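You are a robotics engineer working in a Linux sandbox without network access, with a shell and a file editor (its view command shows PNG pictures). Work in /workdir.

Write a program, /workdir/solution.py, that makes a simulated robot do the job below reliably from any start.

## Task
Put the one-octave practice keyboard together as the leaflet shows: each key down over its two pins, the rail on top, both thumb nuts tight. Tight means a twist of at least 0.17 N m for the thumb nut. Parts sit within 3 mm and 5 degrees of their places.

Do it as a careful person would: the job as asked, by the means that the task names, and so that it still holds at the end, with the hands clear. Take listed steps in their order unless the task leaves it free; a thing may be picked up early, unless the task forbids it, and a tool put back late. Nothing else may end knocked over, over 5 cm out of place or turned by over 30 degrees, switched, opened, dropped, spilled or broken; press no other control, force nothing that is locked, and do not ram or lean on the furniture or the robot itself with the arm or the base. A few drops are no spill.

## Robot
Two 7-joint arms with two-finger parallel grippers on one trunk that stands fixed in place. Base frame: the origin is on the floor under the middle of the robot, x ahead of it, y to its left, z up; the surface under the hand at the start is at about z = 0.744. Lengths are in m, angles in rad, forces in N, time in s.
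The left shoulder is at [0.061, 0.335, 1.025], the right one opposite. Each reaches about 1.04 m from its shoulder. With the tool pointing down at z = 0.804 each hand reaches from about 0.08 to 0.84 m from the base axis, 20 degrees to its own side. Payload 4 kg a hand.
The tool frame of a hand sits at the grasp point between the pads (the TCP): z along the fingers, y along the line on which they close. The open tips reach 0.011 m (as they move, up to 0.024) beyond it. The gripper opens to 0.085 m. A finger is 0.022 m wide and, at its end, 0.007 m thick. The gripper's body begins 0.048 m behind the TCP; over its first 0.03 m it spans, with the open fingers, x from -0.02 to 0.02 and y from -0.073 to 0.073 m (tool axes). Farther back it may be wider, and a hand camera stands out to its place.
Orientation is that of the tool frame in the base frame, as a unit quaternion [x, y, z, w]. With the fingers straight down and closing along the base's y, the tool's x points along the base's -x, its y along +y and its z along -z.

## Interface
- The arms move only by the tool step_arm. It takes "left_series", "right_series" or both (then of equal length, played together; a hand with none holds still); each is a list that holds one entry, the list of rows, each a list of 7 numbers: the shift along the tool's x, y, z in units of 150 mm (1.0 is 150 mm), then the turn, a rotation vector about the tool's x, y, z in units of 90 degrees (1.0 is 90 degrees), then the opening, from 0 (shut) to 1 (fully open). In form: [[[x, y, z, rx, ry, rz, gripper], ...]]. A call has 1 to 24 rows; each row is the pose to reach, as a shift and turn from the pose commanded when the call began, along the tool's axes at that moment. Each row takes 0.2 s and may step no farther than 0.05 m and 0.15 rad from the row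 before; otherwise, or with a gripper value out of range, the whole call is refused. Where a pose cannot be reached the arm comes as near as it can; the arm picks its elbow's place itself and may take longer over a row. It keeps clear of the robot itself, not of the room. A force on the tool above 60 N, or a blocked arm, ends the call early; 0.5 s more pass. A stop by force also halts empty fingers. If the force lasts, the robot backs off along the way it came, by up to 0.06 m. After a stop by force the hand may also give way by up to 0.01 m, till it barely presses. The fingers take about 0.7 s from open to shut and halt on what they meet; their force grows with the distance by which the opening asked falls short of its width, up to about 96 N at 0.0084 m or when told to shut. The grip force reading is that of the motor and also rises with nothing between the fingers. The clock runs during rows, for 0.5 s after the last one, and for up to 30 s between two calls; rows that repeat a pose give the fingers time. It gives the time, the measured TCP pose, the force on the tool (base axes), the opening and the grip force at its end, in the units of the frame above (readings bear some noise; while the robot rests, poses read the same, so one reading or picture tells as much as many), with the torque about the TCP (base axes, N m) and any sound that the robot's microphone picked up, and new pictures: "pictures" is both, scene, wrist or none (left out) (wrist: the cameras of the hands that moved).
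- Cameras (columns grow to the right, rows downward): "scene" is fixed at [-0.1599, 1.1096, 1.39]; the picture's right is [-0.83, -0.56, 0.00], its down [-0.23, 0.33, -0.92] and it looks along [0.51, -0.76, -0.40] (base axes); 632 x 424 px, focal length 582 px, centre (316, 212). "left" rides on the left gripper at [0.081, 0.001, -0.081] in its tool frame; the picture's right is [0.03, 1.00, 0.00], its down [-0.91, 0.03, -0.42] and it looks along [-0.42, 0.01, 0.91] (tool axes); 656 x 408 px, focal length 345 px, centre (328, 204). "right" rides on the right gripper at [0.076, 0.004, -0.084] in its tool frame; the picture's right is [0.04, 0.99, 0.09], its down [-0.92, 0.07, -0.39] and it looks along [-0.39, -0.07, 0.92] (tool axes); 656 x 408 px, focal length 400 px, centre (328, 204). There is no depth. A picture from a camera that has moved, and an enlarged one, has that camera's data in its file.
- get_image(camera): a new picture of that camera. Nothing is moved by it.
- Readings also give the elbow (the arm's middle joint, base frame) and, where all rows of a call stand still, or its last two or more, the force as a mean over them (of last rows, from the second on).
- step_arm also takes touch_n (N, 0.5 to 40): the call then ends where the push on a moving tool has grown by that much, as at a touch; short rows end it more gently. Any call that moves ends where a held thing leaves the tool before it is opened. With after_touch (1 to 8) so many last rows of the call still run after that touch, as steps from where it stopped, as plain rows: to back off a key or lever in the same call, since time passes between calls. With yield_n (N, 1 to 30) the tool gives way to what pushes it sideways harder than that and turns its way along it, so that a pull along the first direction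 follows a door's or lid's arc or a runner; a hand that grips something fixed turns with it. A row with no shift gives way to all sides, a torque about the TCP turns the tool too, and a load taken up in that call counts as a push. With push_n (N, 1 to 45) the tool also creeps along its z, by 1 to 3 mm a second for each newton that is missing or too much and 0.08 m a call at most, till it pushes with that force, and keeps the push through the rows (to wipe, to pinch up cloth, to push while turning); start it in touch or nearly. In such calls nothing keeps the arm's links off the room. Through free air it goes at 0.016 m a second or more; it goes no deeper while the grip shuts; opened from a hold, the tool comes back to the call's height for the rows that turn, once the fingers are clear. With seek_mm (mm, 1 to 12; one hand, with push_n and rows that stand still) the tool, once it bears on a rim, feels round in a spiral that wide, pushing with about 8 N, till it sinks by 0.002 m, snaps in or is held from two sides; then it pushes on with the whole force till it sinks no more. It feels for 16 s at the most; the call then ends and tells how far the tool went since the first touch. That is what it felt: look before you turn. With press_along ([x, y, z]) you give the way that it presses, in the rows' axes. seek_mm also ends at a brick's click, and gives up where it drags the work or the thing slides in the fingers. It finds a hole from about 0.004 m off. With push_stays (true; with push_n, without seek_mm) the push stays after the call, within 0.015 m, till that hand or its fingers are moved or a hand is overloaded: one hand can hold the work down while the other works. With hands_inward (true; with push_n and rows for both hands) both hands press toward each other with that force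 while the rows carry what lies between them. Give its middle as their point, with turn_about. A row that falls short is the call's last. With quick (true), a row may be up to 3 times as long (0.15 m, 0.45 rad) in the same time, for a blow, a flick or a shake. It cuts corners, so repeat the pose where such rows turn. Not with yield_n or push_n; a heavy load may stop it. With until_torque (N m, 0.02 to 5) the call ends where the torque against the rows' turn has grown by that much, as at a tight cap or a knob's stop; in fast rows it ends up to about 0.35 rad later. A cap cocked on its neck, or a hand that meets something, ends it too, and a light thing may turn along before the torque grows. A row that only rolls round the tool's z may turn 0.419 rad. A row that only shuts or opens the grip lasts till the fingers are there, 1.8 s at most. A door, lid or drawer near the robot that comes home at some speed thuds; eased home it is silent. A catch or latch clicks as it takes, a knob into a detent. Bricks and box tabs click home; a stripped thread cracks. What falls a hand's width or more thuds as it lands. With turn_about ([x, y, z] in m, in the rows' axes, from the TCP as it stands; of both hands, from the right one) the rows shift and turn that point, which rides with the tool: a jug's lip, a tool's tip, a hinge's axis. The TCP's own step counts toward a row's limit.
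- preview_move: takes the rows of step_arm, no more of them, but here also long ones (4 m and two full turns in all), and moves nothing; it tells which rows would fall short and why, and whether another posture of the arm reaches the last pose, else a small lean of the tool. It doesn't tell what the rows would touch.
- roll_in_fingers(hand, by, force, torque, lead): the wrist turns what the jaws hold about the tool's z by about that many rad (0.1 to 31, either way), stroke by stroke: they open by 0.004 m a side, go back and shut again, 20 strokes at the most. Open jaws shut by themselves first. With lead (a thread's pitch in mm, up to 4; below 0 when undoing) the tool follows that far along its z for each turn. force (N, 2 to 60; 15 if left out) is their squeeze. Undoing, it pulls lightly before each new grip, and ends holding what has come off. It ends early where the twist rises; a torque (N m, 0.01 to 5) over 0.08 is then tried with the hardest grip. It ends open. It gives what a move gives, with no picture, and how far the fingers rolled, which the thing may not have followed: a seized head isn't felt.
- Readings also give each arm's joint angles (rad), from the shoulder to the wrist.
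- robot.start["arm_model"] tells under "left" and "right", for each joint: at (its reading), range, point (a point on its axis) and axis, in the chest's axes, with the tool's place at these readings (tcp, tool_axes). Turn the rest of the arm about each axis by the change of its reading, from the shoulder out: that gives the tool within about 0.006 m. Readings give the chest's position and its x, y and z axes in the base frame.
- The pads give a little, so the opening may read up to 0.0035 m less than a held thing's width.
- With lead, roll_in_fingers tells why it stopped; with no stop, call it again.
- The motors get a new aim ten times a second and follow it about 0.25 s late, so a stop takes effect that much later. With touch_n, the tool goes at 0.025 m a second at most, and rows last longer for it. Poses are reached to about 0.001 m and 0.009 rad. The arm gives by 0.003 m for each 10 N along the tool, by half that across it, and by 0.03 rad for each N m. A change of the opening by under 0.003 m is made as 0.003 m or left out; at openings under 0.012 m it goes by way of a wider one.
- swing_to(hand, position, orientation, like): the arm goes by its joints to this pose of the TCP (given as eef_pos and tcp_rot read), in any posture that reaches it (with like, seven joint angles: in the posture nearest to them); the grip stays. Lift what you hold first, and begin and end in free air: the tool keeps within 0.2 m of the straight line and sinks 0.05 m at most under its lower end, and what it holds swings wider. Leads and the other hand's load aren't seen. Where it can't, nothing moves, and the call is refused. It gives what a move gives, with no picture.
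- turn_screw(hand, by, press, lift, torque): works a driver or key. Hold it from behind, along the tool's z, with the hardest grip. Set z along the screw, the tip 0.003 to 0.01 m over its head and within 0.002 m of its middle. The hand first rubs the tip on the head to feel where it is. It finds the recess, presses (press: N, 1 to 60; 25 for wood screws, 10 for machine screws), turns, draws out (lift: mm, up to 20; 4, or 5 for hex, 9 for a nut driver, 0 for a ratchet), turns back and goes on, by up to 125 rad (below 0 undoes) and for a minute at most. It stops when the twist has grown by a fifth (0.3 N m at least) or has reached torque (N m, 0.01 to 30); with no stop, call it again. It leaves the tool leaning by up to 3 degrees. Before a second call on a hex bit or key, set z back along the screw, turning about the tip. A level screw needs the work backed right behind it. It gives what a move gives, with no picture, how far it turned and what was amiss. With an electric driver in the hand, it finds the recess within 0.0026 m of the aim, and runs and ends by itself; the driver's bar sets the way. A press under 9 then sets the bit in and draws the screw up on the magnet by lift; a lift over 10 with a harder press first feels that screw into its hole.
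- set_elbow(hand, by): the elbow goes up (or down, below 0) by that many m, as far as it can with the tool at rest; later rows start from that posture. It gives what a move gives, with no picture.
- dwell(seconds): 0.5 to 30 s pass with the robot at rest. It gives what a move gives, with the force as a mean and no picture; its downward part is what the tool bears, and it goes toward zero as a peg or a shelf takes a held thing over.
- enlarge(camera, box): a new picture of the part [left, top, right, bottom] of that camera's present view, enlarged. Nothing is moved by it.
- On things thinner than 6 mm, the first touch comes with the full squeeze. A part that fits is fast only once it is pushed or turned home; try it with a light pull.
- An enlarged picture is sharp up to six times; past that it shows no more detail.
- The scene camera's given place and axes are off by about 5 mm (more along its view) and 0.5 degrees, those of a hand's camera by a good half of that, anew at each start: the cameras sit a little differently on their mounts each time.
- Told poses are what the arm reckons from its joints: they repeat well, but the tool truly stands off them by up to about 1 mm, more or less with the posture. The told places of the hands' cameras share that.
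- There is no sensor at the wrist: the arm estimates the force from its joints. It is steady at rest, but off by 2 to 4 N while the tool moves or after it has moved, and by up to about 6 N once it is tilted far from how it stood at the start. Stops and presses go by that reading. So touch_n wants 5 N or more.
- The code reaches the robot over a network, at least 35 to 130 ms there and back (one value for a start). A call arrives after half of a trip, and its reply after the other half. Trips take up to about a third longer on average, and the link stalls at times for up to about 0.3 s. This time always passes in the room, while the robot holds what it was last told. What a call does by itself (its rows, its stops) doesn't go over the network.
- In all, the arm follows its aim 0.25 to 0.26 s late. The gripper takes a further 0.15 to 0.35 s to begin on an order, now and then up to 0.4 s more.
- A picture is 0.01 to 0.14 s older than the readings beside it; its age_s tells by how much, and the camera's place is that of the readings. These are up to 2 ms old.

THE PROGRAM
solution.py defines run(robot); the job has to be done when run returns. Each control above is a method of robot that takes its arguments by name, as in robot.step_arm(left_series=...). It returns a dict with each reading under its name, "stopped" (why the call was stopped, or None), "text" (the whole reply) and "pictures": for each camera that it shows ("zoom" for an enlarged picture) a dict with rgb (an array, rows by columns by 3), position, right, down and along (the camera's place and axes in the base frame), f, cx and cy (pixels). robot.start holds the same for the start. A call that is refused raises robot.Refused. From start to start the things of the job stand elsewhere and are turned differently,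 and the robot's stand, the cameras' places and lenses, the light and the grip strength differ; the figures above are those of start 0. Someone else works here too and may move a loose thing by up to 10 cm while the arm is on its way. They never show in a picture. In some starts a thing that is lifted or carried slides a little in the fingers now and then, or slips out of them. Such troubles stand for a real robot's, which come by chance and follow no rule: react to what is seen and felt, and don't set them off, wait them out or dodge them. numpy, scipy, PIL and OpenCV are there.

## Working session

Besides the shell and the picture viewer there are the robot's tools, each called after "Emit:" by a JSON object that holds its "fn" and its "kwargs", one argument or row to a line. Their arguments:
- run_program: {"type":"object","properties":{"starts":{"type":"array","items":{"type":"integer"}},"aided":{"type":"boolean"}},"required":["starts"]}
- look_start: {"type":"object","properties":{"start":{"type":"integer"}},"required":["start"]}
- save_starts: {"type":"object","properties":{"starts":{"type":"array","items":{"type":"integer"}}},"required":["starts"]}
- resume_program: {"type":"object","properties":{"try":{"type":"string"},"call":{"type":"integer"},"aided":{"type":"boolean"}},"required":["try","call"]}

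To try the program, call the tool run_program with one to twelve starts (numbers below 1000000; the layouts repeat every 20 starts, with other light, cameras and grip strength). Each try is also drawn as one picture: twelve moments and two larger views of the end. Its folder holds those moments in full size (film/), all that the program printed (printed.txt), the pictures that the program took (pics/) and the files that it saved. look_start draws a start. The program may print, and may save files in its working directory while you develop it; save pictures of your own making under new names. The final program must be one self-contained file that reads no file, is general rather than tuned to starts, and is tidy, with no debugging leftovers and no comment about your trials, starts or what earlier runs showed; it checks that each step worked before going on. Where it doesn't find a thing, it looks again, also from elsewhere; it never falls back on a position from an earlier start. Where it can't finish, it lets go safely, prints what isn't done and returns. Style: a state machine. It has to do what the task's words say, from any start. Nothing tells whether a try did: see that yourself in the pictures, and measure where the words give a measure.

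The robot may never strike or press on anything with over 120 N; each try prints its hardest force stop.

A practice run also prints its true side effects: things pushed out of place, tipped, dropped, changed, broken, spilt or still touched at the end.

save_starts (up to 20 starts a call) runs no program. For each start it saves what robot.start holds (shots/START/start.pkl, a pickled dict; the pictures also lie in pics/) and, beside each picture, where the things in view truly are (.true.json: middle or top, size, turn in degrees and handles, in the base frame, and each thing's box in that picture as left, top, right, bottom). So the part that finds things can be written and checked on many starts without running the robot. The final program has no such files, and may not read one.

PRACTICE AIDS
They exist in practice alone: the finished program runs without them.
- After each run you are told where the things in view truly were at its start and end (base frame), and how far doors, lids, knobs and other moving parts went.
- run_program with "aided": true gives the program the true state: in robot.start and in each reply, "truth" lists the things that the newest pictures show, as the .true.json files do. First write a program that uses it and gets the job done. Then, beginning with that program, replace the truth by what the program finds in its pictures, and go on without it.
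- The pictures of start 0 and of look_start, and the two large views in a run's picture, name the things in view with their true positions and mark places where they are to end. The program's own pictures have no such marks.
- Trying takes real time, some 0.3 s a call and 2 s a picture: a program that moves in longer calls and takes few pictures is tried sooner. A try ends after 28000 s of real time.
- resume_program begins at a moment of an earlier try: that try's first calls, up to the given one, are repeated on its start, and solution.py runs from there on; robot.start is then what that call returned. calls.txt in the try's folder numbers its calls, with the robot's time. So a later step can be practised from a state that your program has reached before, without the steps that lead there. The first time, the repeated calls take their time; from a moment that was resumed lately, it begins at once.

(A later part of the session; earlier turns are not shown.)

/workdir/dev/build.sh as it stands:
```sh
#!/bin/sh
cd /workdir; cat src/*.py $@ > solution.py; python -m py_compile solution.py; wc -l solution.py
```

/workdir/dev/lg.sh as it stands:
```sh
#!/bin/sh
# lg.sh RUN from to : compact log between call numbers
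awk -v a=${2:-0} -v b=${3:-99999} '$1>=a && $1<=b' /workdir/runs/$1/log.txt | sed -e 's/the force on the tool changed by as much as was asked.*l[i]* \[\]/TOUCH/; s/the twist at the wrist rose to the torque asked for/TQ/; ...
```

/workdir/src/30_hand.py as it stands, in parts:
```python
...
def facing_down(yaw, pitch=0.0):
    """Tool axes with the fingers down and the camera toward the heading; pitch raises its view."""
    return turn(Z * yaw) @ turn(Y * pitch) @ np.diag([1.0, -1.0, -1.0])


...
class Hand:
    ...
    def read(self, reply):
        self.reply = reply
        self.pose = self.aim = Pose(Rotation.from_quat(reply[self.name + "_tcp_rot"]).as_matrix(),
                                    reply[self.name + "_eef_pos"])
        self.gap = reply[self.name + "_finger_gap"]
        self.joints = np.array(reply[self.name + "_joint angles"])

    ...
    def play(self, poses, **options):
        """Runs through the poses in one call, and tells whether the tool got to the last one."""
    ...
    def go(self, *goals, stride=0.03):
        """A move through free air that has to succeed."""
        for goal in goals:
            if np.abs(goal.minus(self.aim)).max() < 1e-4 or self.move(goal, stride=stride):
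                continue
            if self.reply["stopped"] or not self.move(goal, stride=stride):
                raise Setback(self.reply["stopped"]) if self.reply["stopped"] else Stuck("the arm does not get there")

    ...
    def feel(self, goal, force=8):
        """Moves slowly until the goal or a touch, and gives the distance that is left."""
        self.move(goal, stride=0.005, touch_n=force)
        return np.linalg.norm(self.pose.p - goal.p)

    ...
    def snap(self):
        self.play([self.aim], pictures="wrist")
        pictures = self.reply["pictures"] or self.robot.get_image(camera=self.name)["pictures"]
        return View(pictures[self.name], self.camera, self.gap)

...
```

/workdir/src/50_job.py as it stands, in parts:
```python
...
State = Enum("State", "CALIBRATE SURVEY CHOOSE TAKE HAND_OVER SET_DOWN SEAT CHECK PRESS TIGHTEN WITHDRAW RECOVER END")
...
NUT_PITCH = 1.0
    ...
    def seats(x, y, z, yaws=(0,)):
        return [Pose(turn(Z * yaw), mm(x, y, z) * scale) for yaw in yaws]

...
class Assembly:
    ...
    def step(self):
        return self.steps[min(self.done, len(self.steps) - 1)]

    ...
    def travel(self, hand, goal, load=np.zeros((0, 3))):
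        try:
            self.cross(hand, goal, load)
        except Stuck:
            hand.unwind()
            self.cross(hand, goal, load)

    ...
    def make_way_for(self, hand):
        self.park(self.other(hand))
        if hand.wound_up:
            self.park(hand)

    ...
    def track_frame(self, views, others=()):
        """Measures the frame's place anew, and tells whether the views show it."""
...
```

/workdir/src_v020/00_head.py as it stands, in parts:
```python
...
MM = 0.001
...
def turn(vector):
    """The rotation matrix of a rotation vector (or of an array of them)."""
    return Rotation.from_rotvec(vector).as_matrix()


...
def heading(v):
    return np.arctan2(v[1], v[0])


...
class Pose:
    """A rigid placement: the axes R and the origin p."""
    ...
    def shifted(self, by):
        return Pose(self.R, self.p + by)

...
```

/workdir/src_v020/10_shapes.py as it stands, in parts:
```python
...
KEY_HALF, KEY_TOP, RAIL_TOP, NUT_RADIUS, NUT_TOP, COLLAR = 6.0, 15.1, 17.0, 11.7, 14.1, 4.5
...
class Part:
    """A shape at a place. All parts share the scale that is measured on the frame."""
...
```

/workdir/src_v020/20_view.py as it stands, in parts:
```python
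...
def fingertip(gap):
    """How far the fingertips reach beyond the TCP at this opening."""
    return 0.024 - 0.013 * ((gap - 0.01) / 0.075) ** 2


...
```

Emit:
{"fn": "run_program", "kwargs": {
  "starts": [100,101,104,107,108,110,111,116,117,119]
}}

```text
start 100: the program ran to its end; ended at 1117 s after 436 calls; force stops 0; side effects: none; picture: runs/022_start100/film.png
truly, at the start (base frame, m): keyboard frame middle [0.524, 0.017, 0.779], turned -106.0 degrees; white key middle [0.582, 0.502, 0.756], turned -106.0 degrees; white key middle [0.556, 0.238, 0.771], turned -106.0 degrees; white key middle [0.543, 0.204, 0.771], turned 77.0 degrees; white key middle [0.573, 0.336, 0.771], turned -103.0 degrees; white key middle [0.574, 0.297, 0.771], turned 83.0 degrees; white key middle [0.576, 0.387, 0.771], turned 71.0 degrees; white key middle [0.538, 0.166, 0.771], turned -103.0 degrees; black key middle [0.45, -0.142, 0.766], turned -123.0 degrees; black key middle [0.556, -0.238, 0.769], turned 76.0 degrees; black key middle [0.468, -0.252, 0.772], turned 77.0 degrees; black key middle [0.463, -0.299, 0.772], turned 84.0 degrees; black key middle [0.449, -0.335, 0.772], turned -93.0 degrees; key rail middle [0.417, -0.373, 0.768], turned -13.0 degrees; thumb nut middle [0.582, -0.433, 0.751], turned 125.0 degrees; thumb nut middle [0.436, -0.473, 0.751], turned 134.0 degrees
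truly, at the end (base frame, m): keyboard frame middle [0.524, 0.017, 0.779], turned -106.0 degrees; white key middle [0.548, 0.081, 0.781], turned -106.0 degrees; white key middle [0.541, 0.059, 0.781], turned -106.0 degrees; white key middle [0.534, 0.038, 0.781], turned -106.0 degrees; white key middle [0.528, 0.016, 0.781], turned -106.0 degrees; white key middle [0.523, -0.006, 0.781], turned -106.0 degrees; white key middle [0.516, -0.028, 0.781], turned -106.0 degrees; white key middle [0.51, -0.05, 0.781], turned -106.0 degrees; black key middle [0.533, -0.048, 0.782], turned -106.0 degrees; black key middle [0.54, -0.023, 0.782], turned -106.0 degrees; black key middle [0.548, 0.002, 0.782], turned -106.0 degrees; black key middle [0.558, 0.04, 0.782], turned -106.0 degrees; black key middle [0.566, 0.066, 0.782], turned -106.0 degrees; key rail middle [0.523, 0.018, 0.795], turned 74.0 degrees; thumb nut middle [0.547, 0.104, 0.81], turned 108.0 degrees; thumb nut middle [0.498, -0.07, 0.81], turned 110.0 degrees
DONE 15 pics 108 real 1511 cpu 47

start 101: the program ran to its end; ended at 1071 s after 511 calls; force stops 0; side effects: keys black board is still touched; picture: runs/022_start101/film.png
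truly, at the start (base frame, m): keyboard frame middle [0.529, 0.072, 0.782], turned -86.0 degrees; white key middle [0.486, 0.508, 0.774], turned -84.0 degrees; white key middle [0.504, 0.463, 0.774], turned 92.0 degrees; white key middle [0.495, 0.419, 0.774], turned -84.0 degrees; white key middle [0.531, 0.227, 0.774], turned -85.0 degrees; white key middle [0.502, 0.381, 0.774], turned 94.0 degrees; white key middle [0.508, 0.284, 0.774], turned -84.0 degrees; white key middle [0.515, 0.336, 0.774], turned 90.0 degrees; black key middle [0.578, -0.082, 0.774], turned 72.0 degrees; black key middle [0.547, -0.131, 0.775], turned 86.0 degrees; black key middle [0.547, -0.179, 0.775], turned 93.0 degrees; black key middle [0.549, -0.221, 0.775], turned 93.0 degrees; black key middle [0.552, -0.273, 0.775], turned -88.0 degrees; key rail middle [0.549, -0.328, 0.768], turned 16.0 degrees; thumb nut middle [0.648, -0.365, 0.761], turned 61.0 degrees; thumb nut middle [0.584, -0.401, 0.753], turned 165.0 degrees
truly, at the end (base frame, m): keyboard frame middle [0.574, 0.064, 0.782], turned -115.0 degrees; white key middle [0.608, 0.125, 0.784], turned -116.0 degrees; white key middle [0.598, 0.104, 0.784], turned -116.0 degrees; white key middle [0.588, 0.084, 0.784], turned -116.0 degrees; white key middle [0.578, 0.063, 0.784], turned -116.0 degrees; white key middle [0.568, 0.042, 0.784], turned -116.0 degrees; white key middle [0.558, 0.021, 0.784], turned -116.0 degrees; white key middle [0.549, 0.0, 0.784], turned -116.0 degrees; black key middle [0.584, 0.021, 0.785], turned -116.0 degrees; black key middle [0.624, 0.107, 0.785], turned -116.0 degrees; black key middle [0.595, 0.045, 0.785], turned -116.0 degrees; black key middle [0.613, 0.081, 0.785],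 turned -116.0 degrees; black key middle [0.573, -0.003, 0.785], turned -116.0 degrees; key rail middle [0.573, 0.065, 0.798], turned 64.0 degrees; thumb nut middle [0.533, -0.018, 0.814], turned 143.0 degrees; thumb nut middle [0.583, -0.412, 0.753], turned 158.0 degrees
left thumb nut, TAKE: the fingers met something on their way to the part
left thumb nut, TAKE: the fingers met something on their way to the part
left thumb nut, TAKE: the fingers met something on their way to the part
left thumb nut, TAKE: the fingers met something on their way to the part
left thumb nut, TAKE: the fingers met something on their way to the part
left thumb nut, TAKE: the fingers met something on their way to the part
DEV ABORT
DONE 14 pics 128 real 1465 cpu 47

start 104: the program ran to its end; ended at 1154 s after 464 calls; force stops 0; side effects: none; picture: runs/022_start104/film.png
truly, at the start (base frame, m): keyboard frame middle [0.482, 0.016, 0.768], turned -96.0 degrees; white key middle [0.509, 0.274, 0.76], turned -97.0 degrees; white key middle [0.502, 0.446, 0.76], turned 87.0 degrees; white key middle [0.459, 0.152, 0.745], turned -96.0 degrees; white key middle [0.508, 0.358, 0.76], turned -96.0 degrees; white key middle [0.495, 0.227, 0.76], turned -96.0 degrees; white key middle [0.513, 0.401, 0.76], turned -96.0 degrees; white key middle [0.492, 0.323, 0.76], turned 84.0 degrees; black key middle [0.465, -0.361, 0.761], turned 100.0 degrees; black key middle [0.477, -0.181, 0.761], turned 91.0 degrees; black key middle [0.405, -0.23, 0.76], turned 89.0 degrees; black key middle [0.47, -0.267, 0.761], turned 85.0 degrees; black key middle [0.473, -0.32, 0.761], turned 92.0 degrees; key rail middle [0.409, -0.136, 0.755], turned -169.0 degrees; thumb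 nut middle [0.664, -0.364, 0.74], turned 77.0 degrees; thumb nut middle [0.57, -0.399, 0.747], turned 175.0 degrees
truly, at the end (base frame, m): keyboard frame middle [0.481, 0.014, 0.768], turned -96.0 degrees; white key middle [0.491, 0.08, 0.77], turned -96.0 degrees; white key middle [0.488, 0.059, 0.77], turned -96.0 degrees; white key middle [0.487, 0.036, 0.77], turned -96.0 degrees; white key middle [0.485, 0.014, 0.77], turned -96.0 degrees; white key middle [0.482, -0.008, 0.77], turned -96.0 degrees; white key middle [0.48, -0.031, 0.77], turned -96.0 degrees; white key middle [0.479, -0.053, 0.77], turned -96.0 degrees; black key middle [0.503, -0.021, 0.771], turned -96.0 degrees; black key middle [0.512, 0.07, 0.771], turned -95.0 degrees; black key middle [0.5, -0.047, 0.771], turned -96.0 degrees; black key middle [0.509, 0.043, 0.771], turned -96.0 degrees; black key middle [0.505, 0.004, 0.771], turned -96.0 degrees; key rail middle [0.479, 0.014, 0.783], turned -96.0 degrees; thumb nut middle [0.488, 0.104, 0.799], turned -77.0 degrees; thumb nut middle [0.47, -0.074, 0.799], turned 24.0 degrees
key D, SEAT: the part slipped out of the fingers
DONE 15 pics 114 real 1529 cpu 62

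start 107: the program ran to its end; ended at 1292 s after 493 calls; force stops 0; side effects: none; picture: runs/022_start107/film.png
truly, at the start (base frame, m): keyboard frame middle [0.531, 0.087, 0.769], turned -94.0 degrees; white key middle [0.587, 0.577, 0.746], turned 93.0 degrees; white key middle [0.552, 0.282, 0.761], turned -103.0 degrees; white key middle [0.564, 0.363, 0.761], turned 81.0 degrees; white key middle [0.58, 0.455, 0.761], turned 78.0 degrees; white key middle [0.557, 0.319, 0.761], turned -102.0 degrees; white key middle [0.543, 0.233, 0.761], turned 73.0 degrees; white key middle [0.571, 0.406, 0.761], turned 84.0 degrees; black key middle [0.508, -0.082, 0.762], turned -102.0 degrees; black key middle [0.502, -0.134, 0.762], turned 80.0 degrees; black key middle [0.475, -0.167, 0.762], turned 84.0 degrees; black key middle [0.468, -0.202, 0.762], turned 80.0 degrees; black key middle [0.443, -0.284, 0.762], turned 69.0 degrees; key rail middle [0.474, -0.246, 0.757], turned 168.0 degrees; thumb nut middle [0.431, -0.39, 0.741], turned -150.0 degrees; black key board middle [0.46, -0.203, 0.741], turned -102.0 degrees
truly, at the end (base frame, m): keyboard frame middle [0.531, 0.087, 0.769], turned -94.0 degrees; white key middle [0.54, 0.153, 0.771], turned -94.0 degrees; white key middle [0.538, 0.131, 0.771], turned -94.0 degrees; white key middle [0.536, 0.108, 0.771], turned -94.0 degrees; white key middle [0.535, 0.087, 0.771], turned -94.0 degrees; white key middle [0.533, 0.064, 0.771], turned -94.0 degrees; white key middle [0.532, 0.042, 0.771], turned -94.0 degrees; white key middle [0.531, 0.019, 0.771], turned -94.0 degrees; black key middle [0.554, 0.026, 0.772], turned -94.0 degrees; black key middle [0.557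, 0.077, 0.772], turned -94.0 degrees; black key middle [0.56, 0.116, 0.772], turned -94.0 degrees; black key middle [0.56, 0.143, 0.772], turned -94.0 degrees; black key middle [0.555, 0.051, 0.772], turned -94.0 degrees; key rail middle [0.528, 0.087, 0.784], turned 86.0 degrees; thumb nut middle [0.535, 0.176, 0.8], turned 22.0 degrees; thumb nut middle [0.523, -0.003, 0.8], turned -111.0 degrees
key E, TAKE: the part slipped out of the fingers
black key left of A, SEAT: the part slipped out of the fingers
DONE 15 pics 120 real 1836 cpu 67

start 108: the program ran to its end; ended at 1243 s after 467 calls; force stops 0; side effects: none; picture: runs/022_start108/film.png
truly, at the start (base frame, m): keyboard frame middle [0.523, 0.002, 0.773], turned -74.0 degrees; white key middle [0.481, 0.293, 0.765], turned 96.0 degrees; white key middle [0.452, 0.463, 0.765], turned -83.0 degrees; white key middle [0.466, 0.382, 0.765], turned 102.0 degrees; white key middle [0.502, 0.209, 0.765], turned -78.0 degrees; white key middle [0.477, 0.333, 0.765], turned -81.0 degrees; white key middle [0.506, 0.246, 0.765], turned -78.0 degrees; white key middle [0.468, 0.433, 0.765], turned -78.0 degrees; black key middle [0.605, -0.155, 0.766], turned -72.0 degrees; black key middle [0.598, -0.192, 0.766], turned 105.0 degrees; black key middle [0.609, -0.234, 0.766], turned -73.0 degrees; black key middle [0.609, -0.283, 0.766], turned -82.0 degrees; black key middle [0.636, -0.329, 0.766], turned -84.0 degrees; key rail middle [0.61, -0.379, 0.761], turned -168.0 degrees; thumb nut middle [0.636, -0.428, 0.752], turned 79.0 degrees; black key board middle [0.599, -0.285, 0.745], turned -75.0 degrees
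truly, at the end (base frame, m): keyboard frame middle [0.523, 0.002, 0.773], turned -74.0 degrees; white key middle [0.509, 0.07, 0.775], turned -74.0 degrees; white key middle [0.515, 0.048, 0.775], turned -74.0 degrees; white key middle [0.521, 0.025, 0.775], turned -74.0 degrees; white key middle [0.527, 0.004, 0.775], turned -74.0 degrees; white key middle [0.533, -0.018, 0.775], turned -74.0 degrees; white key middle [0.539, -0.041, 0.775], turned -74.0 degrees; white key middle [0.546, -0.063, 0.775], turned -74.0 degrees; black key middle [0.533, 0.067, 0.776], turned -74.0 degrees; black key middle [0.54, 0.04, 0.776], turned -74.0 degrees; black key middle [0.559, -0.024, 0.776], turned -74.0 degrees; black key middle [0.551, 0.001, 0.776], turned -74.0 degrees; black key middle [0.566, -0.049, 0.776], turned -74.0 degrees; key rail middle [0.521, 0.002, 0.789], turned 106.0 degrees; thumb nut middle [0.496, 0.091, 0.805], turned 1.0 degrees; yellow napkin middle [0.603, 0.693, 0.752], its own corners [[0.481, 0.714, 0.741], [0.534, 0.636, 0.737], [0.678, 0.61, 0.74], [0.623, 0.756, 0.741]], 33% lying open
key A, TAKE: the part slipped out of the fingers
DONE 15 pics 114 real 1706 cpu 61

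start 110: the program ran to its end; ended at 2257 s after 540 calls; force stops 0; side effects: none; picture: runs/022_start110/film.png
truly, at the start (base frame, m): keyboard frame middle [0.452, 0.147, 0.777], turned -84.0 degrees; white key middle [0.41, 0.412, 0.769], turned 98.0 degrees; white key middle [0.4, 0.283, 0.769], turned -84.0 degrees; white key middle [0.38, 0.469, 0.769], turned 96.0 degrees; white key middle [0.366, 0.52, 0.769], turned 108.0 degrees; white key middle [0.395, 0.332, 0.769], turned 96.0 degrees; white key middle [0.391, 0.371, 0.769], turned -84.0 degrees; black key middle [0.522, -0.04, 0.77], turned -84.0 degrees; black key middle [0.527, -0.252, 0.77], turned 93.0 degrees; black key middle [0.52, -0.115, 0.77], turned 94.0 degrees; black key middle [0.524, -0.181, 0.77], turned 94.0 degrees; black key middle [0.542, -0.221, 0.77], turned 93.0 degrees; key rail middle [0.502, -0.08, 0.765], turned -180.0 degrees; thumb nut middle [0.681, -0.17, 0.748], turned -100.0 degrees; thumb nut middle [0.615, -0.293, 0.756], turned -60.0 degrees; black key board middle [0.513, -0.172, 0.749], turned -84.0 degrees
truly, at the end (base frame, m): keyboard frame middle [0.452, 0.145, 0.777], turned -84.0 degrees; white key middle [0.447, 0.213, 0.779], turned -84.0 degrees; white key middle [0.451, 0.191, 0.779], turned -84.0 degrees; white key middle [0.453, 0.168, 0.779], turned -84.0 degrees; white key middle [0.455, 0.145, 0.779], turned -84.0 degrees; white key middle [0.458, 0.123, 0.779], turned -84.0 degrees; white key middle [0.46, 0.1, 0.779], turned -83.0 degrees; white key middle [0.463, 0.078, 0.779], turned -84.0 degrees; black key middle [0.479, 0.139, 0.78], turned -83.0 degrees; black key middle [0.482, 0.114, 0.78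], turned -84.0 degrees; black key middle [0.486, 0.088, 0.78], turned -83.0 degrees; black key middle [0.471, 0.207, 0.78], turned -84.0 degrees; black key middle [0.475, 0.18, 0.78], turned -84.0 degrees; key rail middle [0.449, 0.145, 0.792], turned 96.0 degrees; thumb nut middle [0.44, 0.235, 0.808], turned 28.0 degrees; white key board middle [0.386, 0.415, 0.749], turned -84.0 degrees
right thumb nut, TIGHTEN: the nut is not tight on the rail
right thumb nut, TIGHTEN: the nut is not tight on the rail
left thumb nut, TIGHTEN: the nut is not tight on the rail
left thumb nut, TIGHTEN: the nut is not tight on the rail
DONE 15 pics 132 real 3770 cpu 59

start 111: the program ran to its end; ended at 968 s after 396 calls; force stops 0; side effects: none; picture: runs/022_start111/film.png
truly, at the start (base frame, m): keyboard frame middle [0.413, 0.108, 0.769], turned -87.0 degrees; white key middle [0.404, 0.488, 0.761], turned 96.0 degrees; white key middle [0.397, 0.35, 0.761], turned 93.0 degrees; white key middle [0.391, 0.526, 0.761], turned 96.0 degrees; white key middle [0.394, 0.314, 0.761], turned -87.0 degrees; white key middle [0.386, 0.426, 0.761], turned -86.0 degrees; white key middle [0.414, 0.388, 0.761], turned 96.0 degrees; white key middle [0.407, 0.255, 0.761], turned 91.0 degrees; black key middle [0.432, -0.073, 0.762], turned -87.0 degrees; black key middle [0.424, -0.116, 0.762], turned 93.0 degrees; black key middle [0.42, -0.16, 0.762], turned -90.0 degrees; black key middle [0.448, -0.191, 0.762], turned 92.0 degrees; black key middle [0.444, -0.233, 0.762], turned -93.0 degrees; key rail middle [0.412, -0.284, 0.757], turned 2.0 degrees; thumb nut middle [0.439, -0.434, 0.74], turned -55.0 degrees; thumb nut middle [0.528, -0.321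, 0.747], turned 50.0 degrees
truly, at the end (base frame, m): keyboard frame middle [0.413, 0.108, 0.769], turned -87.0 degrees; white key middle [0.414, 0.178, 0.771], turned -87.0 degrees; white key middle [0.414, 0.155, 0.771], turned -88.0 degrees; white key middle [0.415, 0.131, 0.771], turned -87.0 degrees; white key middle [0.407, 0.229, 0.748], turned -87.0 degrees; white key middle [0.386, 0.426, 0.761], turned -86.0 degrees; white key middle [0.414, 0.388, 0.761], turned 96.0 degrees; white key middle [0.407, 0.257, 0.761], turned 92.0 degrees; black key middle [0.437, 0.17, 0.772], turned -88.0 degrees; black key middle [0.424, -0.116, 0.762], turned 93.0 degrees; black key middle [0.42, -0.16, 0.762], turned -90.0 degrees; black key middle [0.438, 0.142, 0.772], turned -87.0 degrees; black key middle [0.444, -0.233, 0.762], turned -93.0 degrees; key rail middle [0.412, -0.284, 0.757], turned 2.0 degrees; thumb nut middle [0.439, -0.434, 0.74], turned -55.0 degrees; thumb nut middle [0.528, -0.321, 0.747], turned 50.0 degrees
key F, SEAT: the part slipped out of the fingers
key F, CHOOSE: the part is not to be found
key F, CHOOSE: the part is not to be found
DONE 5 pics 141 real 1129 cpu 314

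start 116: the program ran to its end; ended at 1574 s after 451 calls; force stops 0; side effects: none; picture: runs/022_start116/film.png
truly, at the start (base frame, m): keyboard frame middle [0.443, 0.074, 0.779], turned -80.0 degrees; white key middle [0.334, 0.596, 0.761], turned -165.0 degrees; white key middle [0.419, 0.314, 0.772], turned -84.0 degrees; white key middle [0.417, 0.224, 0.772], turned -85.0 degrees; white key middle [0.425, 0.273, 0.772], turned 91.0 degrees; white key middle [0.381, 0.451, 0.772], turned 105.0 degrees; white key middle [0.395, 0.349, 0.772], turned 100.0 degrees; white key middle [0.402, 0.407, 0.772], turned -82.0 degrees; black key middle [0.493, -0.106, 0.773], turned 95.0 degrees; black key middle [0.515, -0.152, 0.773], turned 97.0 degrees; black key middle [0.505, -0.201, 0.773], turned 103.0 degrees; black key middle [0.524, -0.237, 0.773], turned 97.0 degrees; black key middle [0.514, -0.275, 0.773], turned 94.0 degrees; key rail middle [0.496, -0.344, 0.768], turned -175.0 degrees; thumb nut middle [0.643, -0.312, 0.758], turned -80.0 degrees; thumb nut middle [0.55, -0.376, 0.758], turned -55.0 degrees
truly, at the end (base frame, m): keyboard frame middle [0.443, 0.074, 0.779], turned -80.0 degrees; white key middle [0.435, 0.143, 0.781], turned -80.0 degrees; white key middle [0.438, 0.12, 0.781], turned -80.0 degrees; white key middle [0.442, 0.097, 0.781], turned -80.0 degrees; white key middle [0.447, 0.075, 0.781], turned -80.0 degrees; white key middle [0.451, 0.052, 0.781], turned -80.0 degrees; white key middle [0.455, 0.03, 0.781], turned -80.0 degrees; white key middle [0.459, 0.007, 0.781], turned -80.0 degrees; black key middle [0.459, 0.137, 0.782], turned -80.0 degrees; black key middle [0.463, 0.11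, 0.782], turned -80.0 degrees; black key middle [0.475, 0.045, 0.782], turned -80.0 degrees; black key middle [0.47, 0.071, 0.782], turned -80.0 degrees; black key middle [0.479, 0.019, 0.782], turned -80.0 degrees; key rail middle [0.441, 0.074, 0.795], turned 100.0 degrees; thumb nut middle [0.425, 0.164, 0.811], turned -133.0 degrees; thumb nut middle [0.457, -0.017, 0.811], turned -106.0 degrees
DONE 15 pics 108 real 2592 cpu 50

start 117: the program ran to its end; ended at 1160 s after 471 calls; force stops 0; side effects: none; picture: runs/022_start117/film.png
truly, at the start (base frame, m): keyboard frame middle [0.53, 0.067, 0.781], turned -97.0 degrees; white key middle [0.634, 0.499, 0.773], turned -104.0 degrees; white key middle [0.567, 0.366, 0.773], turned -101.0 degrees; white key middle [0.558, 0.321, 0.773], turned 79.0 degrees; white key middle [0.553, 0.218, 0.77], turned -92.0 degrees; white key middle [0.55, 0.283, 0.773], turned 79.0 degrees; white key middle [0.577, 0.414, 0.773], turned -101.0 degrees; white key middle [0.586, 0.472, 0.773], turned -106.0 degrees; black key middle [0.564, -0.076, 0.758], turned -99.0 degrees; black key middle [0.487, -0.14, 0.774], turned 86.0 degrees; black key middle [0.462, -0.188, 0.774], turned 72.0 degrees; black key middle [0.458, -0.238, 0.774], turned 79.0 degrees; black key middle [0.441, -0.283, 0.774], turned 74.0 degrees; key rail middle [0.402, -0.332, 0.769], turned 162.0 degrees; thumb nut middle [0.505, -0.449, 0.751], turned 114.0 degrees; thumb nut middle [0.48, -0.391, 0.759], turned -16.0 degrees
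truly, at the end (base frame, m): keyboard frame middle [0.53, 0.067, 0.781], turned -97.0 degrees; white key middle [0.543, 0.137, 0.783], turned -97.0 degrees; white key middle [0.54, 0.114, 0.783], turned -97.0 degrees; white key middle [0.537, 0.091, 0.783], turned -97.0 degrees; white key middle [0.534, 0.067, 0.783], turned -97.0 degrees; white key middle [0.531, 0.044, 0.783], turned -97.0 degrees; white key middle [0.529, 0.02, 0.783], turned -97.0 degrees; white key middle [0.526, -0.003, 0.783], turned -97.0 degrees; black key middle [0.551, 0.003, 0.784], turned -97.0 degrees; black key middle [0.564, 0.124, 0.784], turned -97.0 degrees; black key middle [0.553, 0.03, 0.784], turned -97.0 degrees; black key middle [0.557, 0.056, 0.784], turned -97.0 degrees; black key middle [0.562, 0.097, 0.784], turned -97.0 degrees; key rail middle [0.528, 0.067, 0.797], turned -97.0 degrees; thumb nut middle [0.539, 0.161, 0.813], turned -44.0 degrees; thumb nut middle [0.517, -0.026, 0.813], turned -171.0 degrees
key G, TAKE: the part slipped out of the fingers
rail, SEAT: the part slipped out of the fingers
DONE 15 pics 118 real 1548 cpu 69

start 119: the program ran to its end; ended at 1182 s after 435 calls; force stops 0; side effects: none; picture: runs/022_start119/film.png
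truly, at the start (base frame, m): keyboard frame middle [0.459, -0.062, 0.768], turned -93.0 degrees; white key middle [0.471, 0.251, 0.76], turned -95.0 degrees; white key middle [0.453, 0.149, 0.76], turned -101.0 degrees; white key middle [0.453, 0.116, 0.76], turned -98.0 degrees; white key middle [0.477, 0.297, 0.76], turned -98.0 degrees; white key middle [0.465, 0.206, 0.76], turned 82.0 degrees; white key middle [0.483, 0.342, 0.76], turned -98.0 degrees; white key middle [0.566, 0.381, 0.76], turned -109.0 degrees; black key middle [0.453, -0.215, 0.761], turned -94.0 degrees; black key middle [0.459, -0.26, 0.761], turned 90.0 degrees; black key middle [0.428, -0.3, 0.761], turned 80.0 degrees; black key middle [0.439, -0.35, 0.761], turned 88.0 degrees; black key middle [0.453, -0.384, 0.761], turned 91.0 degrees; key rail middle [0.422, -0.427, 0.756], turned 178.0 degrees; thumb nut middle [0.533, -0.475, 0.746], turned -4.0 degrees; black key board middle [0.421, -0.347, 0.739], turned -94.0 degrees
truly, at the end (base frame, m): keyboard frame middle [0.46, -0.064, 0.768], turned -93.0 degrees; white key middle [0.468, 0.006, 0.77], turned -93.0 degrees; white key middle [0.467, -0.018, 0.77], turned -93.0 degrees; white key middle [0.465, -0.041, 0.77], turned -93.0 degrees; white key middle [0.464, -0.064, 0.77], turned -93.0 degrees; white key middle [0.463, -0.087, 0.77], turned -93.0 degrees; white key middle [0.462, -0.111, 0.77], turned -93.0 degrees; white key middle [0.46, -0.134, 0.77], turned -94.0 degrees; black key middle [0.489, -0.033, 0.771], turned -94.0 degrees; black key middle [0.491, -0.005, 0.771], turned -93.0 degrees; black key middle [0.483, -0.127, 0.771], turned -93.0 degrees; black key middle [0.485, -0.101, 0.771], turned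 -93.0 degrees; black key middle [0.487, -0.074, 0.771], turned -93.0 degrees; key rail middle [0.457, -0.064, 0.784], turned -94.0 degrees; thumb nut middle [0.463, 0.029, 0.8], turned -175.0 degrees; thumb nut middle [0.452, -0.157, 0.8], turned -69.0 degrees
DONE 15 pics 108 real 1667 cpu 51
```

```bash
cd /workdir; grep "frame pic" runs/022_start101/log.txt | sed 's/  */ /g' | awk '{s=$0; gsub(/[\[\]]/," "); if ($7*$7+$8*$8>4 || $12*$12>100) print s}'; dev/lg.sh 022_start101 385 470 230
```

```text
 399 891.4 frame pic 100 True [ 43.77 -17.96 -0. 0.88 0.33 -520.55] 0.92
 385 668.9 CHECK right thumb nut
 386 669.7 frame pic 98 True [-0.33 0.04 -0.17 -0.37 0.43 -1.65] 0.91
 386 669.7 seated pic 98 nut [0.06 0.13 0.18] [ 0.06 -0.13 -0.17] 0.86 col 1.00
 386 669.7 TIGHTEN right thumb nut
 388 672.1 frame pic 99 True [ 0.2 0.08 0.34 0.2 -0.31 0.17] 0.91
 388 672.1 seated pic 99 nut [0.1 0.13 0.07] [ 0.1 -0.13 -0.07] 0.86 col 1.00
 391 735.3 roll_in_fingers ['fingers rolled: 13.998', 'strokes: 6'] [[0.5335, -0.0204, 0.8411]]
 392 797.1 roll_in_fingers ['fingers rolled: 13.963', 'strokes: 5'] [[0.5335, -0.0213, 0.8402]]
 393 848.1 roll_in_fingers TQ ['fingers rolled: 7.4', 'strokes: 5'] [[0.5337, -0.0212, 0.8398]]
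 394 860.2 roll_in_fingers TQ ['fingers rolled: 0.14', 'strokes: 2'] [[0.5338, -0.0215, 0.8399]]
 395 876.2 roll_in_fingers TQ ['fingers rolled: 0.96', 'strokes: 2'] [[0.5348, -0.0196, 0.8405]]
 396 887.9 roll_in_fingers TQ ['fingers rolled: 0.017', 'strokes: 2'] [[0.5352, -0.0184, 0.8408]]
 399 891.4 frame pic 100 True [ 43.77 -17.96 -0. 0.88 0.33 -520.55] 0.92
 399 891.4 seated pic 100 nut [0.25 0.15 0.08] [ 0.25 -0.15 0.07] 0.88 col 1.00
 399 891.4 CHOOSE left thumb nut [-0.39 0.34 0.2 1.47 0.58] [ 0.63 0.75 0.09 1.09 -0.8 ]
 399 891.4 plan nut(585 -401 746 h0 t0 q0.92) right cost 0.90 x 0 rot [ 0. 0. -0.3] slant 0.00 open 34.8 
 399 891.4 TAKE left thumb nut
 405 901.9 refine [ -1.14 -10.63 0.23 0.01 -0.02 4.89] 0.82
 405 901.9 close pic 102 nut(583 -412 747 h0 t0 q0.00) sup 0.81 col 1.00
 407 905.6 step_arm stopped in row 5 (right hand): TOUCH [[0.577, -0.4116, 0.7793]]
 407 905.6 SETBACK
 407 905.6 RECOVER left thumb nut
 408 906.8 SURVEY left thumb nut
 419 921.6 scan pic 105 [ 0.58 -0.4 0.75] new gone hints nut(695 -609 747 h0 t0 q0.47)
 419 921.6 CHOOSE left thumb nut [-0.39 0.34 0.2 1.47 0.58] [-0.14 0.18 0.15 0.94 -0.17]
 419 921.6 plan nut(583 -412 746 h0 t0 q0.92) right cost 0.96 x 0 rot [0. 0. 0.3] slant 0.00 open 34.8 
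 419 921.6 TAKE left thumb nut
 425 931.9 refine [-0.42 0.48 -0.2 -0.01 0.01 1.44] 0.84
 425 931.9 close pic 107 nut(583 -412 746 h0 t0 q0.00) sup 0.85 col 1.00
 427 935.5 step_arm stopped in row 5 (right hand): TOUCH [[0.5906, -0.4122, 0.7792]]
 427 935.5 SETBACK
 427 935.5 RECOVER left thumb nut
 428 936.9 SURVEY left thumb nut
 440 954.9 scan pic 110 [ 0.58 -0.41 0.75] new gone hints nut(689 -605 755 h118 t96 q0.48)
 440 954.9 CHOOSE left thumb nut [-0.39 0.34 0.2 1.47 0.58] [-0.17 0.19 0.16 0.94 -0.13]
 440 954.9 plan nut(583 -412 746 h0 t0 q0.94) right cost 0.97 x 0 rot [0. 0. 0.3] slant 0.00 open 34.8 
 440 954.9 TAKE left thumb nut
 446 965.2 refine [ 0.03 0.14 -0.23 -0.01 -0.01 1.2 ] 0.83
 446 965.2 close pic 112 nut(583 -412 746 h0 t0 q0.00) sup 0.80 col 1.00
 448 968.5 SETBACK
 448 968.5 RECOVER left thumb nut
 449 969.7 SURVEY left thumb nut
 461 987.3 scan pic 115 [ 0.58 -0.41 0.75] new gone hints nut(655 -10 791 h9 t15 q0.52)
 461 987.3 CHOOSE left thumb nut [-0.39 0.34 0.2 1.47 0.58] [-0.13 0.18 0.16 0.94 -0.17]
 461 987.3 plan nut(583 -412 747 h0 t0 q0.94) right cost 1.07 x 0 rot [-0. 1.05 0.3 ] slant 0.00 open 34.8 
 461 987.3 TAKE left thumb nut
 467 999.7 refine [-0.06 0.29 -0.23 -0.02 -0. 0.69] 0.79
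 467 999.7 close pic 117 nut(583 -412 746 h0 t0 q0.00) sup 0.81 col 1.00
 469 1003.4 step_arm stopped in row 5 (right hand): TOUCH [[0.5869, -0.4058, 0.7792]]
 469 1003.4 SETBACK
 469 1003.4 RECOVER left thumb nut
 470 1004.6 SURVEY left thumb nut
```

```bash
cd /workdir && grep -E "roll_in|TIGHTEN|seated.*nut|squeeze.*23\." runs/022_start110/log.txt | sed -e 's/the twist at the wrist rose to the torque asked for/TQ/; s/  */ /g' | cut -c1-200; echo; grep -E "roll_in" runs/022_start116/log.txt | sed -e 's/the twist at the wrist rose to the torque asked for/TQ/; s/  */ /g' | cut -c1-200
```

```text
 393 679.2 squeeze pic 99 23.4 0.0233 24.6 [0.7, -0.7, -0.1]
 408 697.8 seated pic 102 nut [0.26 0.13 0.43] [0.26 0.13 0.42] 0.88 col 1.00
 408 697.8 TIGHTEN right thumb nut
 411 708.0 seated pic 103 nut [0.22 0.09 0.14] [0.22 0.09 0.13] 0.86 col 1.00
 414 771.1 roll_in_fingers ['fingers rolled: 13.998', 'strokes: 6'] [[0.4601, 0.056, 0.8347]]
 415 831.0 roll_in_fingers ['fingers rolled: 13.998', 'strokes: 6'] [[0.4596, 0.0567, 0.832]]
 416 872.0 roll_in_fingers TQ ['fingers rolled: 7.243', 'strokes: 4'] [[0.4603, 0.0569, 0.8312]]
 417 903.9 roll_in_fingers TQ ['fingers rolled: 1.239', 'strokes: 4'] [[0.4598, 0.0573, 0.831]]
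 418 936.4 roll_in_fingers TQ ['fingers rolled: 4.904', 'strokes: 4'] [[0.4596, 0.057, 0.8316]]
 419 1008.8 roll_in_fingers ['fingers rolled: 9.407', 'strokes: 9'] [[0.46, 0.0567, 0.8327]]
 420 1025.7 roll_in_fingers TQ ['fingers rolled: 1.065', 'strokes: 3'] [[0.4594, 0.057, 0.8333]]
 421 1091.2 roll_in_fingers ['fingers rolled: 4.224', 'strokes: 9'] [[0.4601, 0.056, 0.8348]]
 425 1095.7 seated pic 104 nut [0.01 0.38 0.09] [-0.01 -0.38 -0.09] 0.83 col 1.00
 432 1111.2 seated pic 107 nut [0.57 0.17 5.18] [ 0.57 -0.17 -5.16] 0.81 col 1.00
 432 1111.2 TIGHTEN right thumb nut
 434 1115.6 seated pic 108 nut [0.04 0. 5.8 ] [-0.04 -0. -5.78] 0.82 col 1.00
 437 1188.0 roll_in_fingers ['fingers rolled: 8.727', 'strokes: 9'] [[0.4604, 0.0547, 0.8322]]
 438 1202.5 roll_in_fingers TQ ['fingers rolled: 0.681', 'strokes: 2'] [[0.4604, 0.055, 0.8327]]
 439 1234.4 roll_in_fingers TQ ['fingers rolled: 3.875', 'strokes: 4'] [[0.4601, 0.0547, 0.8334]]
 440 1306.6 roll_in_fingers ['fingers rolled: 13.439', 'strokes: 5'] [[0.4608, 0.0547, 0.836]]
 441 1367.1 roll_in_fingers the grip shut on nothing ['fingers rolled: 4.747', 'strokes: 6'] [[0.4596, 0.055, 0.8391]]
 444 1371.2 seated pic 109 nut [0.16 0.42 0.08] [ 0.16 -0.42 0.08] 0.81 col 1.00
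 450 1381.7 seated pic 112 nut [0.61 0.23 5.85] [ 0.61 0.23 -5.84] 0.83 col 1.00
 450 1381.7 TIGHTEN right thumb nut
 452 1385.0 seated pic 113 nut [0.12 0.08 5.57] [ 0.12 0.08 -5.55] 0.82 col 1.00
 455 1409.7 roll_in_fingers TQ ['fingers rolled: 1.239', 'strokes: 4'] [[0.4602, 0.0543, 0.8311]]
 456 1460.2 roll_in_fingers TQ ['fingers rolled: 6.283', 'strokes: 6'] [[0.4601, 0.0549, 0.8318]]
 457 1496.0 roll_in_fingers TQ ['fingers rolled: 2.793', 'strokes: 5'] [[0.4602, 0.0538, 0.8317]]
 458 1510.5 roll_in_fingers TQ ['fingers rolled: 0.785', 'strokes: 2'] [[0.4604, 0.0536, 0.832]]
 459 1552.4 roll_in_fingers TQ ['fingers rolled: 2.985', 'strokes: 6'] [[0.4599, 0.0543, 0.8319]]
 460 1571.1 roll_in_fingers TQ ['fingers rolled: 1.955', 'strokes: 3'] [[0.4596, 0.0543, 0.8323]]
 461 1641.5 roll_in_fingers ['fingers rolled: 7.976', 'strokes: 8'] [[0.4594, 0.0537, 0.8324]]
 462 1656.0 roll_in_fingers TQ ['fingers rolled: 0.663', 'strokes: 2'] [[0.4597, 0.0539, 0.8329]]
 465 1659.5 seated pic 114 nut [0.21 0.36 0.03] [ 0.21 -0.36 -0.02] 0.83 col 1.00
 475 1679.3 squeeze pic 116 23.4 0.0235 27.5 [-0.7, -1.2, -0.2]
 490 1699.8 seated pic 119 nut [0.84 0.79 2.49] [0.84 0.79 2.47] 0.78 col 1.00
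 490 1699.8 TIGHTEN left thumb nut
 494 1710.8 seated pic 120 nut [0.24 0.39 0.46] [0.24 0.39 0.45] 0.84 col 1.00
 497 1774.0 roll_in_fingers ['fingers rolled: 13.998', 'strokes: 6'] [[0.4391, 0.235, 0.8345]]
 498 1834.0 roll_in_fingers ['fingers rolled: 13.998', 'strokes: 6'] [[0.4392, 0.2352, 0.8333]]
 499 1874.8 roll_in_fingers TQ ['fingers rolled: 7.243', 'strokes: 4'] [[0.4384, 0.235, 0.8329]]
 500 1907.2 roll_in_fingers TQ ['fingers rolled: 1.239', 'strokes: 4'] [[0.4386, 0.2349, 0.8332]]
 501 1942.8 roll_in_fingers TQ ['fingers rolled: 3.002', 'strokes: 5'] [[0.4389, 0.2347, 0.8343]]
 502 1957.3 roll_in_fingers TQ ['fingers rolled: 0.785', 'strokes: 2'] [[0.4388, 0.2348, 0.8349]]
 503 1987.7 roll_in_fingers TQ ['fingers rolled: 3.595', 'strokes: 4'] [[0.4388, 0.2355, 0.837]]
 504 1990.3 roll_in_fingers the jaws are shut, and hold nothing ['fingers rolled: 0.0', 'strokes: 0'] [[0.4367, 0.2348, 0.8394]]
 507 1994.4 seated pic 121 nut [0.21 0.2 0.17] [0.21 0.2 0.14] 0.85 col 1.00
 513 2004.9 seated pic 124 nut [0.25 0.56 4.98] [ 0.25 0.56 -4.96] 0.73 col 1.00
 513 2004.9 TIGHTEN left thumb nut
 515 2008.4 seated pic 125 nut [0.23 0.42 5.03] [ 0.23 0.42 -5.01] 0.85 col 1.00
 518 2064.2 roll_in_fingers TQ ['fingers rolled: 7.54', 'strokes: 6'] [[0.4395, 0.2344, 0.8332]]
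 519 2132.0 roll_in_fingers ['fingers rolled: 6.754', 'strokes: 9'] [[0.4393, 0.2347, 0.8354]]
 520 2186.8 roll_in_fingers TQ ['fingers rolled: 4.59', 'strokes: 7'] [[0.4395, 0.235, 0.8366]]
 521 2218.4 roll_in_fingers it turns too hard, or the strokes slip, at about 0.39 N m ['fingers rolled: 0.977', 'strokes: 2'] [[0.4391, 0.2348, 0.8393]]
 522 2220.8 roll_in_fingers the jaws are shut, and hold nothing ['fingers rolled: 0.0', 'strokes: 0'] [[0.4391, 0.2348, 0.8394]]
 525 2224.8 seated pic 126 nut [0.29 0.08 0.35] [0.29 0.08 0.33] 0.81 col 1.00
 531 2233.4 seated pic 129 nut [0.36 0.7 4.86] [ 0.36 0.7 -4.85] 0.74 col 1.00
 531 2233.4 TIGHTEN left thumb nut
 533 2236.6 seated pic 130 nut [0.1 0.42 5.34] [ 0.1 0.42 -5.31] 0.85 col 1.00
 536 2250.4 roll_in_fingers TQ ['fingers rolled: 0.035', 'strokes: 2'] [[0.4384, 0.2349, 0.8308]]
 539 2253.8 seated pic 131 nut [0.48 0.31 0.52] [0.48 0.31 0.5 ] 0.86 col 1.00

 398 763.2 roll_in_fingers ['fingers rolled: 13.998', 'strokes: 6'] [[0.4574, -0.0164, 0.8387]]
 399 822.9 roll_in_fingers ['fingers rolled: 13.998', 'strokes: 6'] [[0.4581, -0.0167, 0.8367]]
 400 886.0 roll_in_fingers TQ ['fingers rolled: 10.507', 'strokes: 6'] [[0.4575, -0.017, 0.8357]]
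 401 922.8 roll_in_fingers TQ ['fingers rolled: 4.206', 'strokes: 5'] [[0.4571, -0.0171, 0.835]]
 402 956.2 roll_in_fingers TQ ['fingers rolled: 5.742', 'strokes: 4'] [[0.4574, -0.017, 0.835]]
 403 1034.3 roll_in_fingers ['fingers rolled: 8.866', 'strokes: 9'] [[0.4576, -0.0173, 0.8351]]
 404 1063.0 roll_in_fingers TQ ['fingers rolled: 2.827', 'strokes: 4'] [[0.4572, -0.0172, 0.8349]]
 405 1089.5 roll_in_fingers TQ ['fingers rolled: 3.176', 'strokes: 4'] [[0.4572, -0.0172, 0.8348]]
 440 1203.5 roll_in_fingers ['fingers rolled: 13.998', 'strokes: 6'] [[0.4242, 0.1631, 0.8365]]
 441 1263.9 roll_in_fingers ['fingers rolled: 13.998', 'strokes: 6'] [[0.424, 0.1631, 0.8341]]
 442 1319.5 roll_in_fingers TQ ['fingers rolled: 10.559', 'strokes: 6'] [[0.4242, 0.1628, 0.8337]]
 443 1393.2 roll_in_fingers ['fingers rolled: 11.275', 'strokes: 6'] [[0.4241, 0.1623, 0.8349]]
 444 1412.3 roll_in_fingers TQ ['fingers rolled: 1.868', 'strokes: 3'] [[0.4246, 0.1628, 0.835]]
 445 1476.1 roll_in_fingers ['fingers rolled: 10.315', 'strokes: 5'] [[0.4245, 0.1624, 0.8366]]
 446 1536.9 roll_in_fingers ['fingers rolled: 9.442', 'strokes: 6'] [[0.4241, 0.1629, 0.8397]]
 447 1565.8 roll_in_fingers TQ ['fingers rolled: 0.524', 'strokes: 2'] [[0.4242, 0.1634, 0.8394]]
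```

```bash
cd /workdir && cat > dev/exp8.py <<'E'
def tr(h):
    T=h.reply.get('truth') or []
    n=min([t for t in T if t['name']=='thumb nut'],key=lambda t:np.linalg.norm(t['centre']-h.pose.p),default=None)
    f=[t for t in T if t['name']=='keyboard frame']
    return (n and (n['yaw'],n['centre'][2]),f and f[0]['yaw'])
def tz(h): return h.reply[h.name+'_ft_torque'][2]
def HOOK(a,state):
    if state is State.CHOOSE and a.done==0: a.done=12
    if state is not State.TIGHTEN: return state
    self=a
    frame, stud = self.frame, self.step.seats[0]
    hand = min(self.hands, key=lambda hand: np.linalg.norm(frame.pose(stud.p) - hand.shoulder))
    width = 2 * NUT_RADIUS * MM * frame.scale
    grip = Pose(facing_down(0), Z * ((COLLAR + 2) * MM * frame.scale + fingertip(width)))
    self.make_way_for(hand)
    hand.opening = width + 0.011
    self.travel(hand, frame.pose @ stud @ grip)
    view = hand.snap()
    self.track_frame([view], [Part("nut", frame.pose @ stud, frame.scale)])
    tool = self.frame.pose @ stud @ grip
    hand.go(tool.shifted(Z * 0.02));hand.feel(tool)
    for _ in range(5):
        hand.read(self.robot.roll_in_fingers(hand=hand.name, by=14, force=15, lead=NUT_PITCH))
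        print('RIF',hand.reply['stopped'],hand.reply['fingers rolled'],hand.pose.p[2]-tool.p[2],tz(hand),hand.joints[6],NOW)
        if hand.reply['stopped']: break
    hand.opening=hand.gap
    hand.snap();print('open',tz(hand),tr(hand))
    for rnd in range(5):
        hand.opening=0;hand.play([hand.aim]*6,pictures='wrist');print(' shut',tz(hand),tr(hand),hand.gap,hand.reply[hand.name+'_finger_force'],'%.1f'%np.degrees(heading(hand.pose.R[:,0])))
        out=[]
        for k in range(3+rnd):
            g=hand.aim@Pose(turn(Z*.05));hand.play([g]*4,**({'pictures':'wrist'}));hand.aim=g
            out.append('%.2f/%s/%.1f'%(tz(hand),tr(hand)[0][0],np.degrees(heading(hand.pose.R[:,0]))))
        print('   ',*out)
        hand.opening=width+.008;hand.play([hand.aim]*4);hand.play([hand.aim]*3,pictures='wrist');print(' open',tz(hand),tr(hand),'%.1f'%np.degrees(heading(hand.pose.R[:,0])))
    return State.END
E
dev/build.sh dev/debug.py dev/exp8.py
```

```text
1636 solution.py
```

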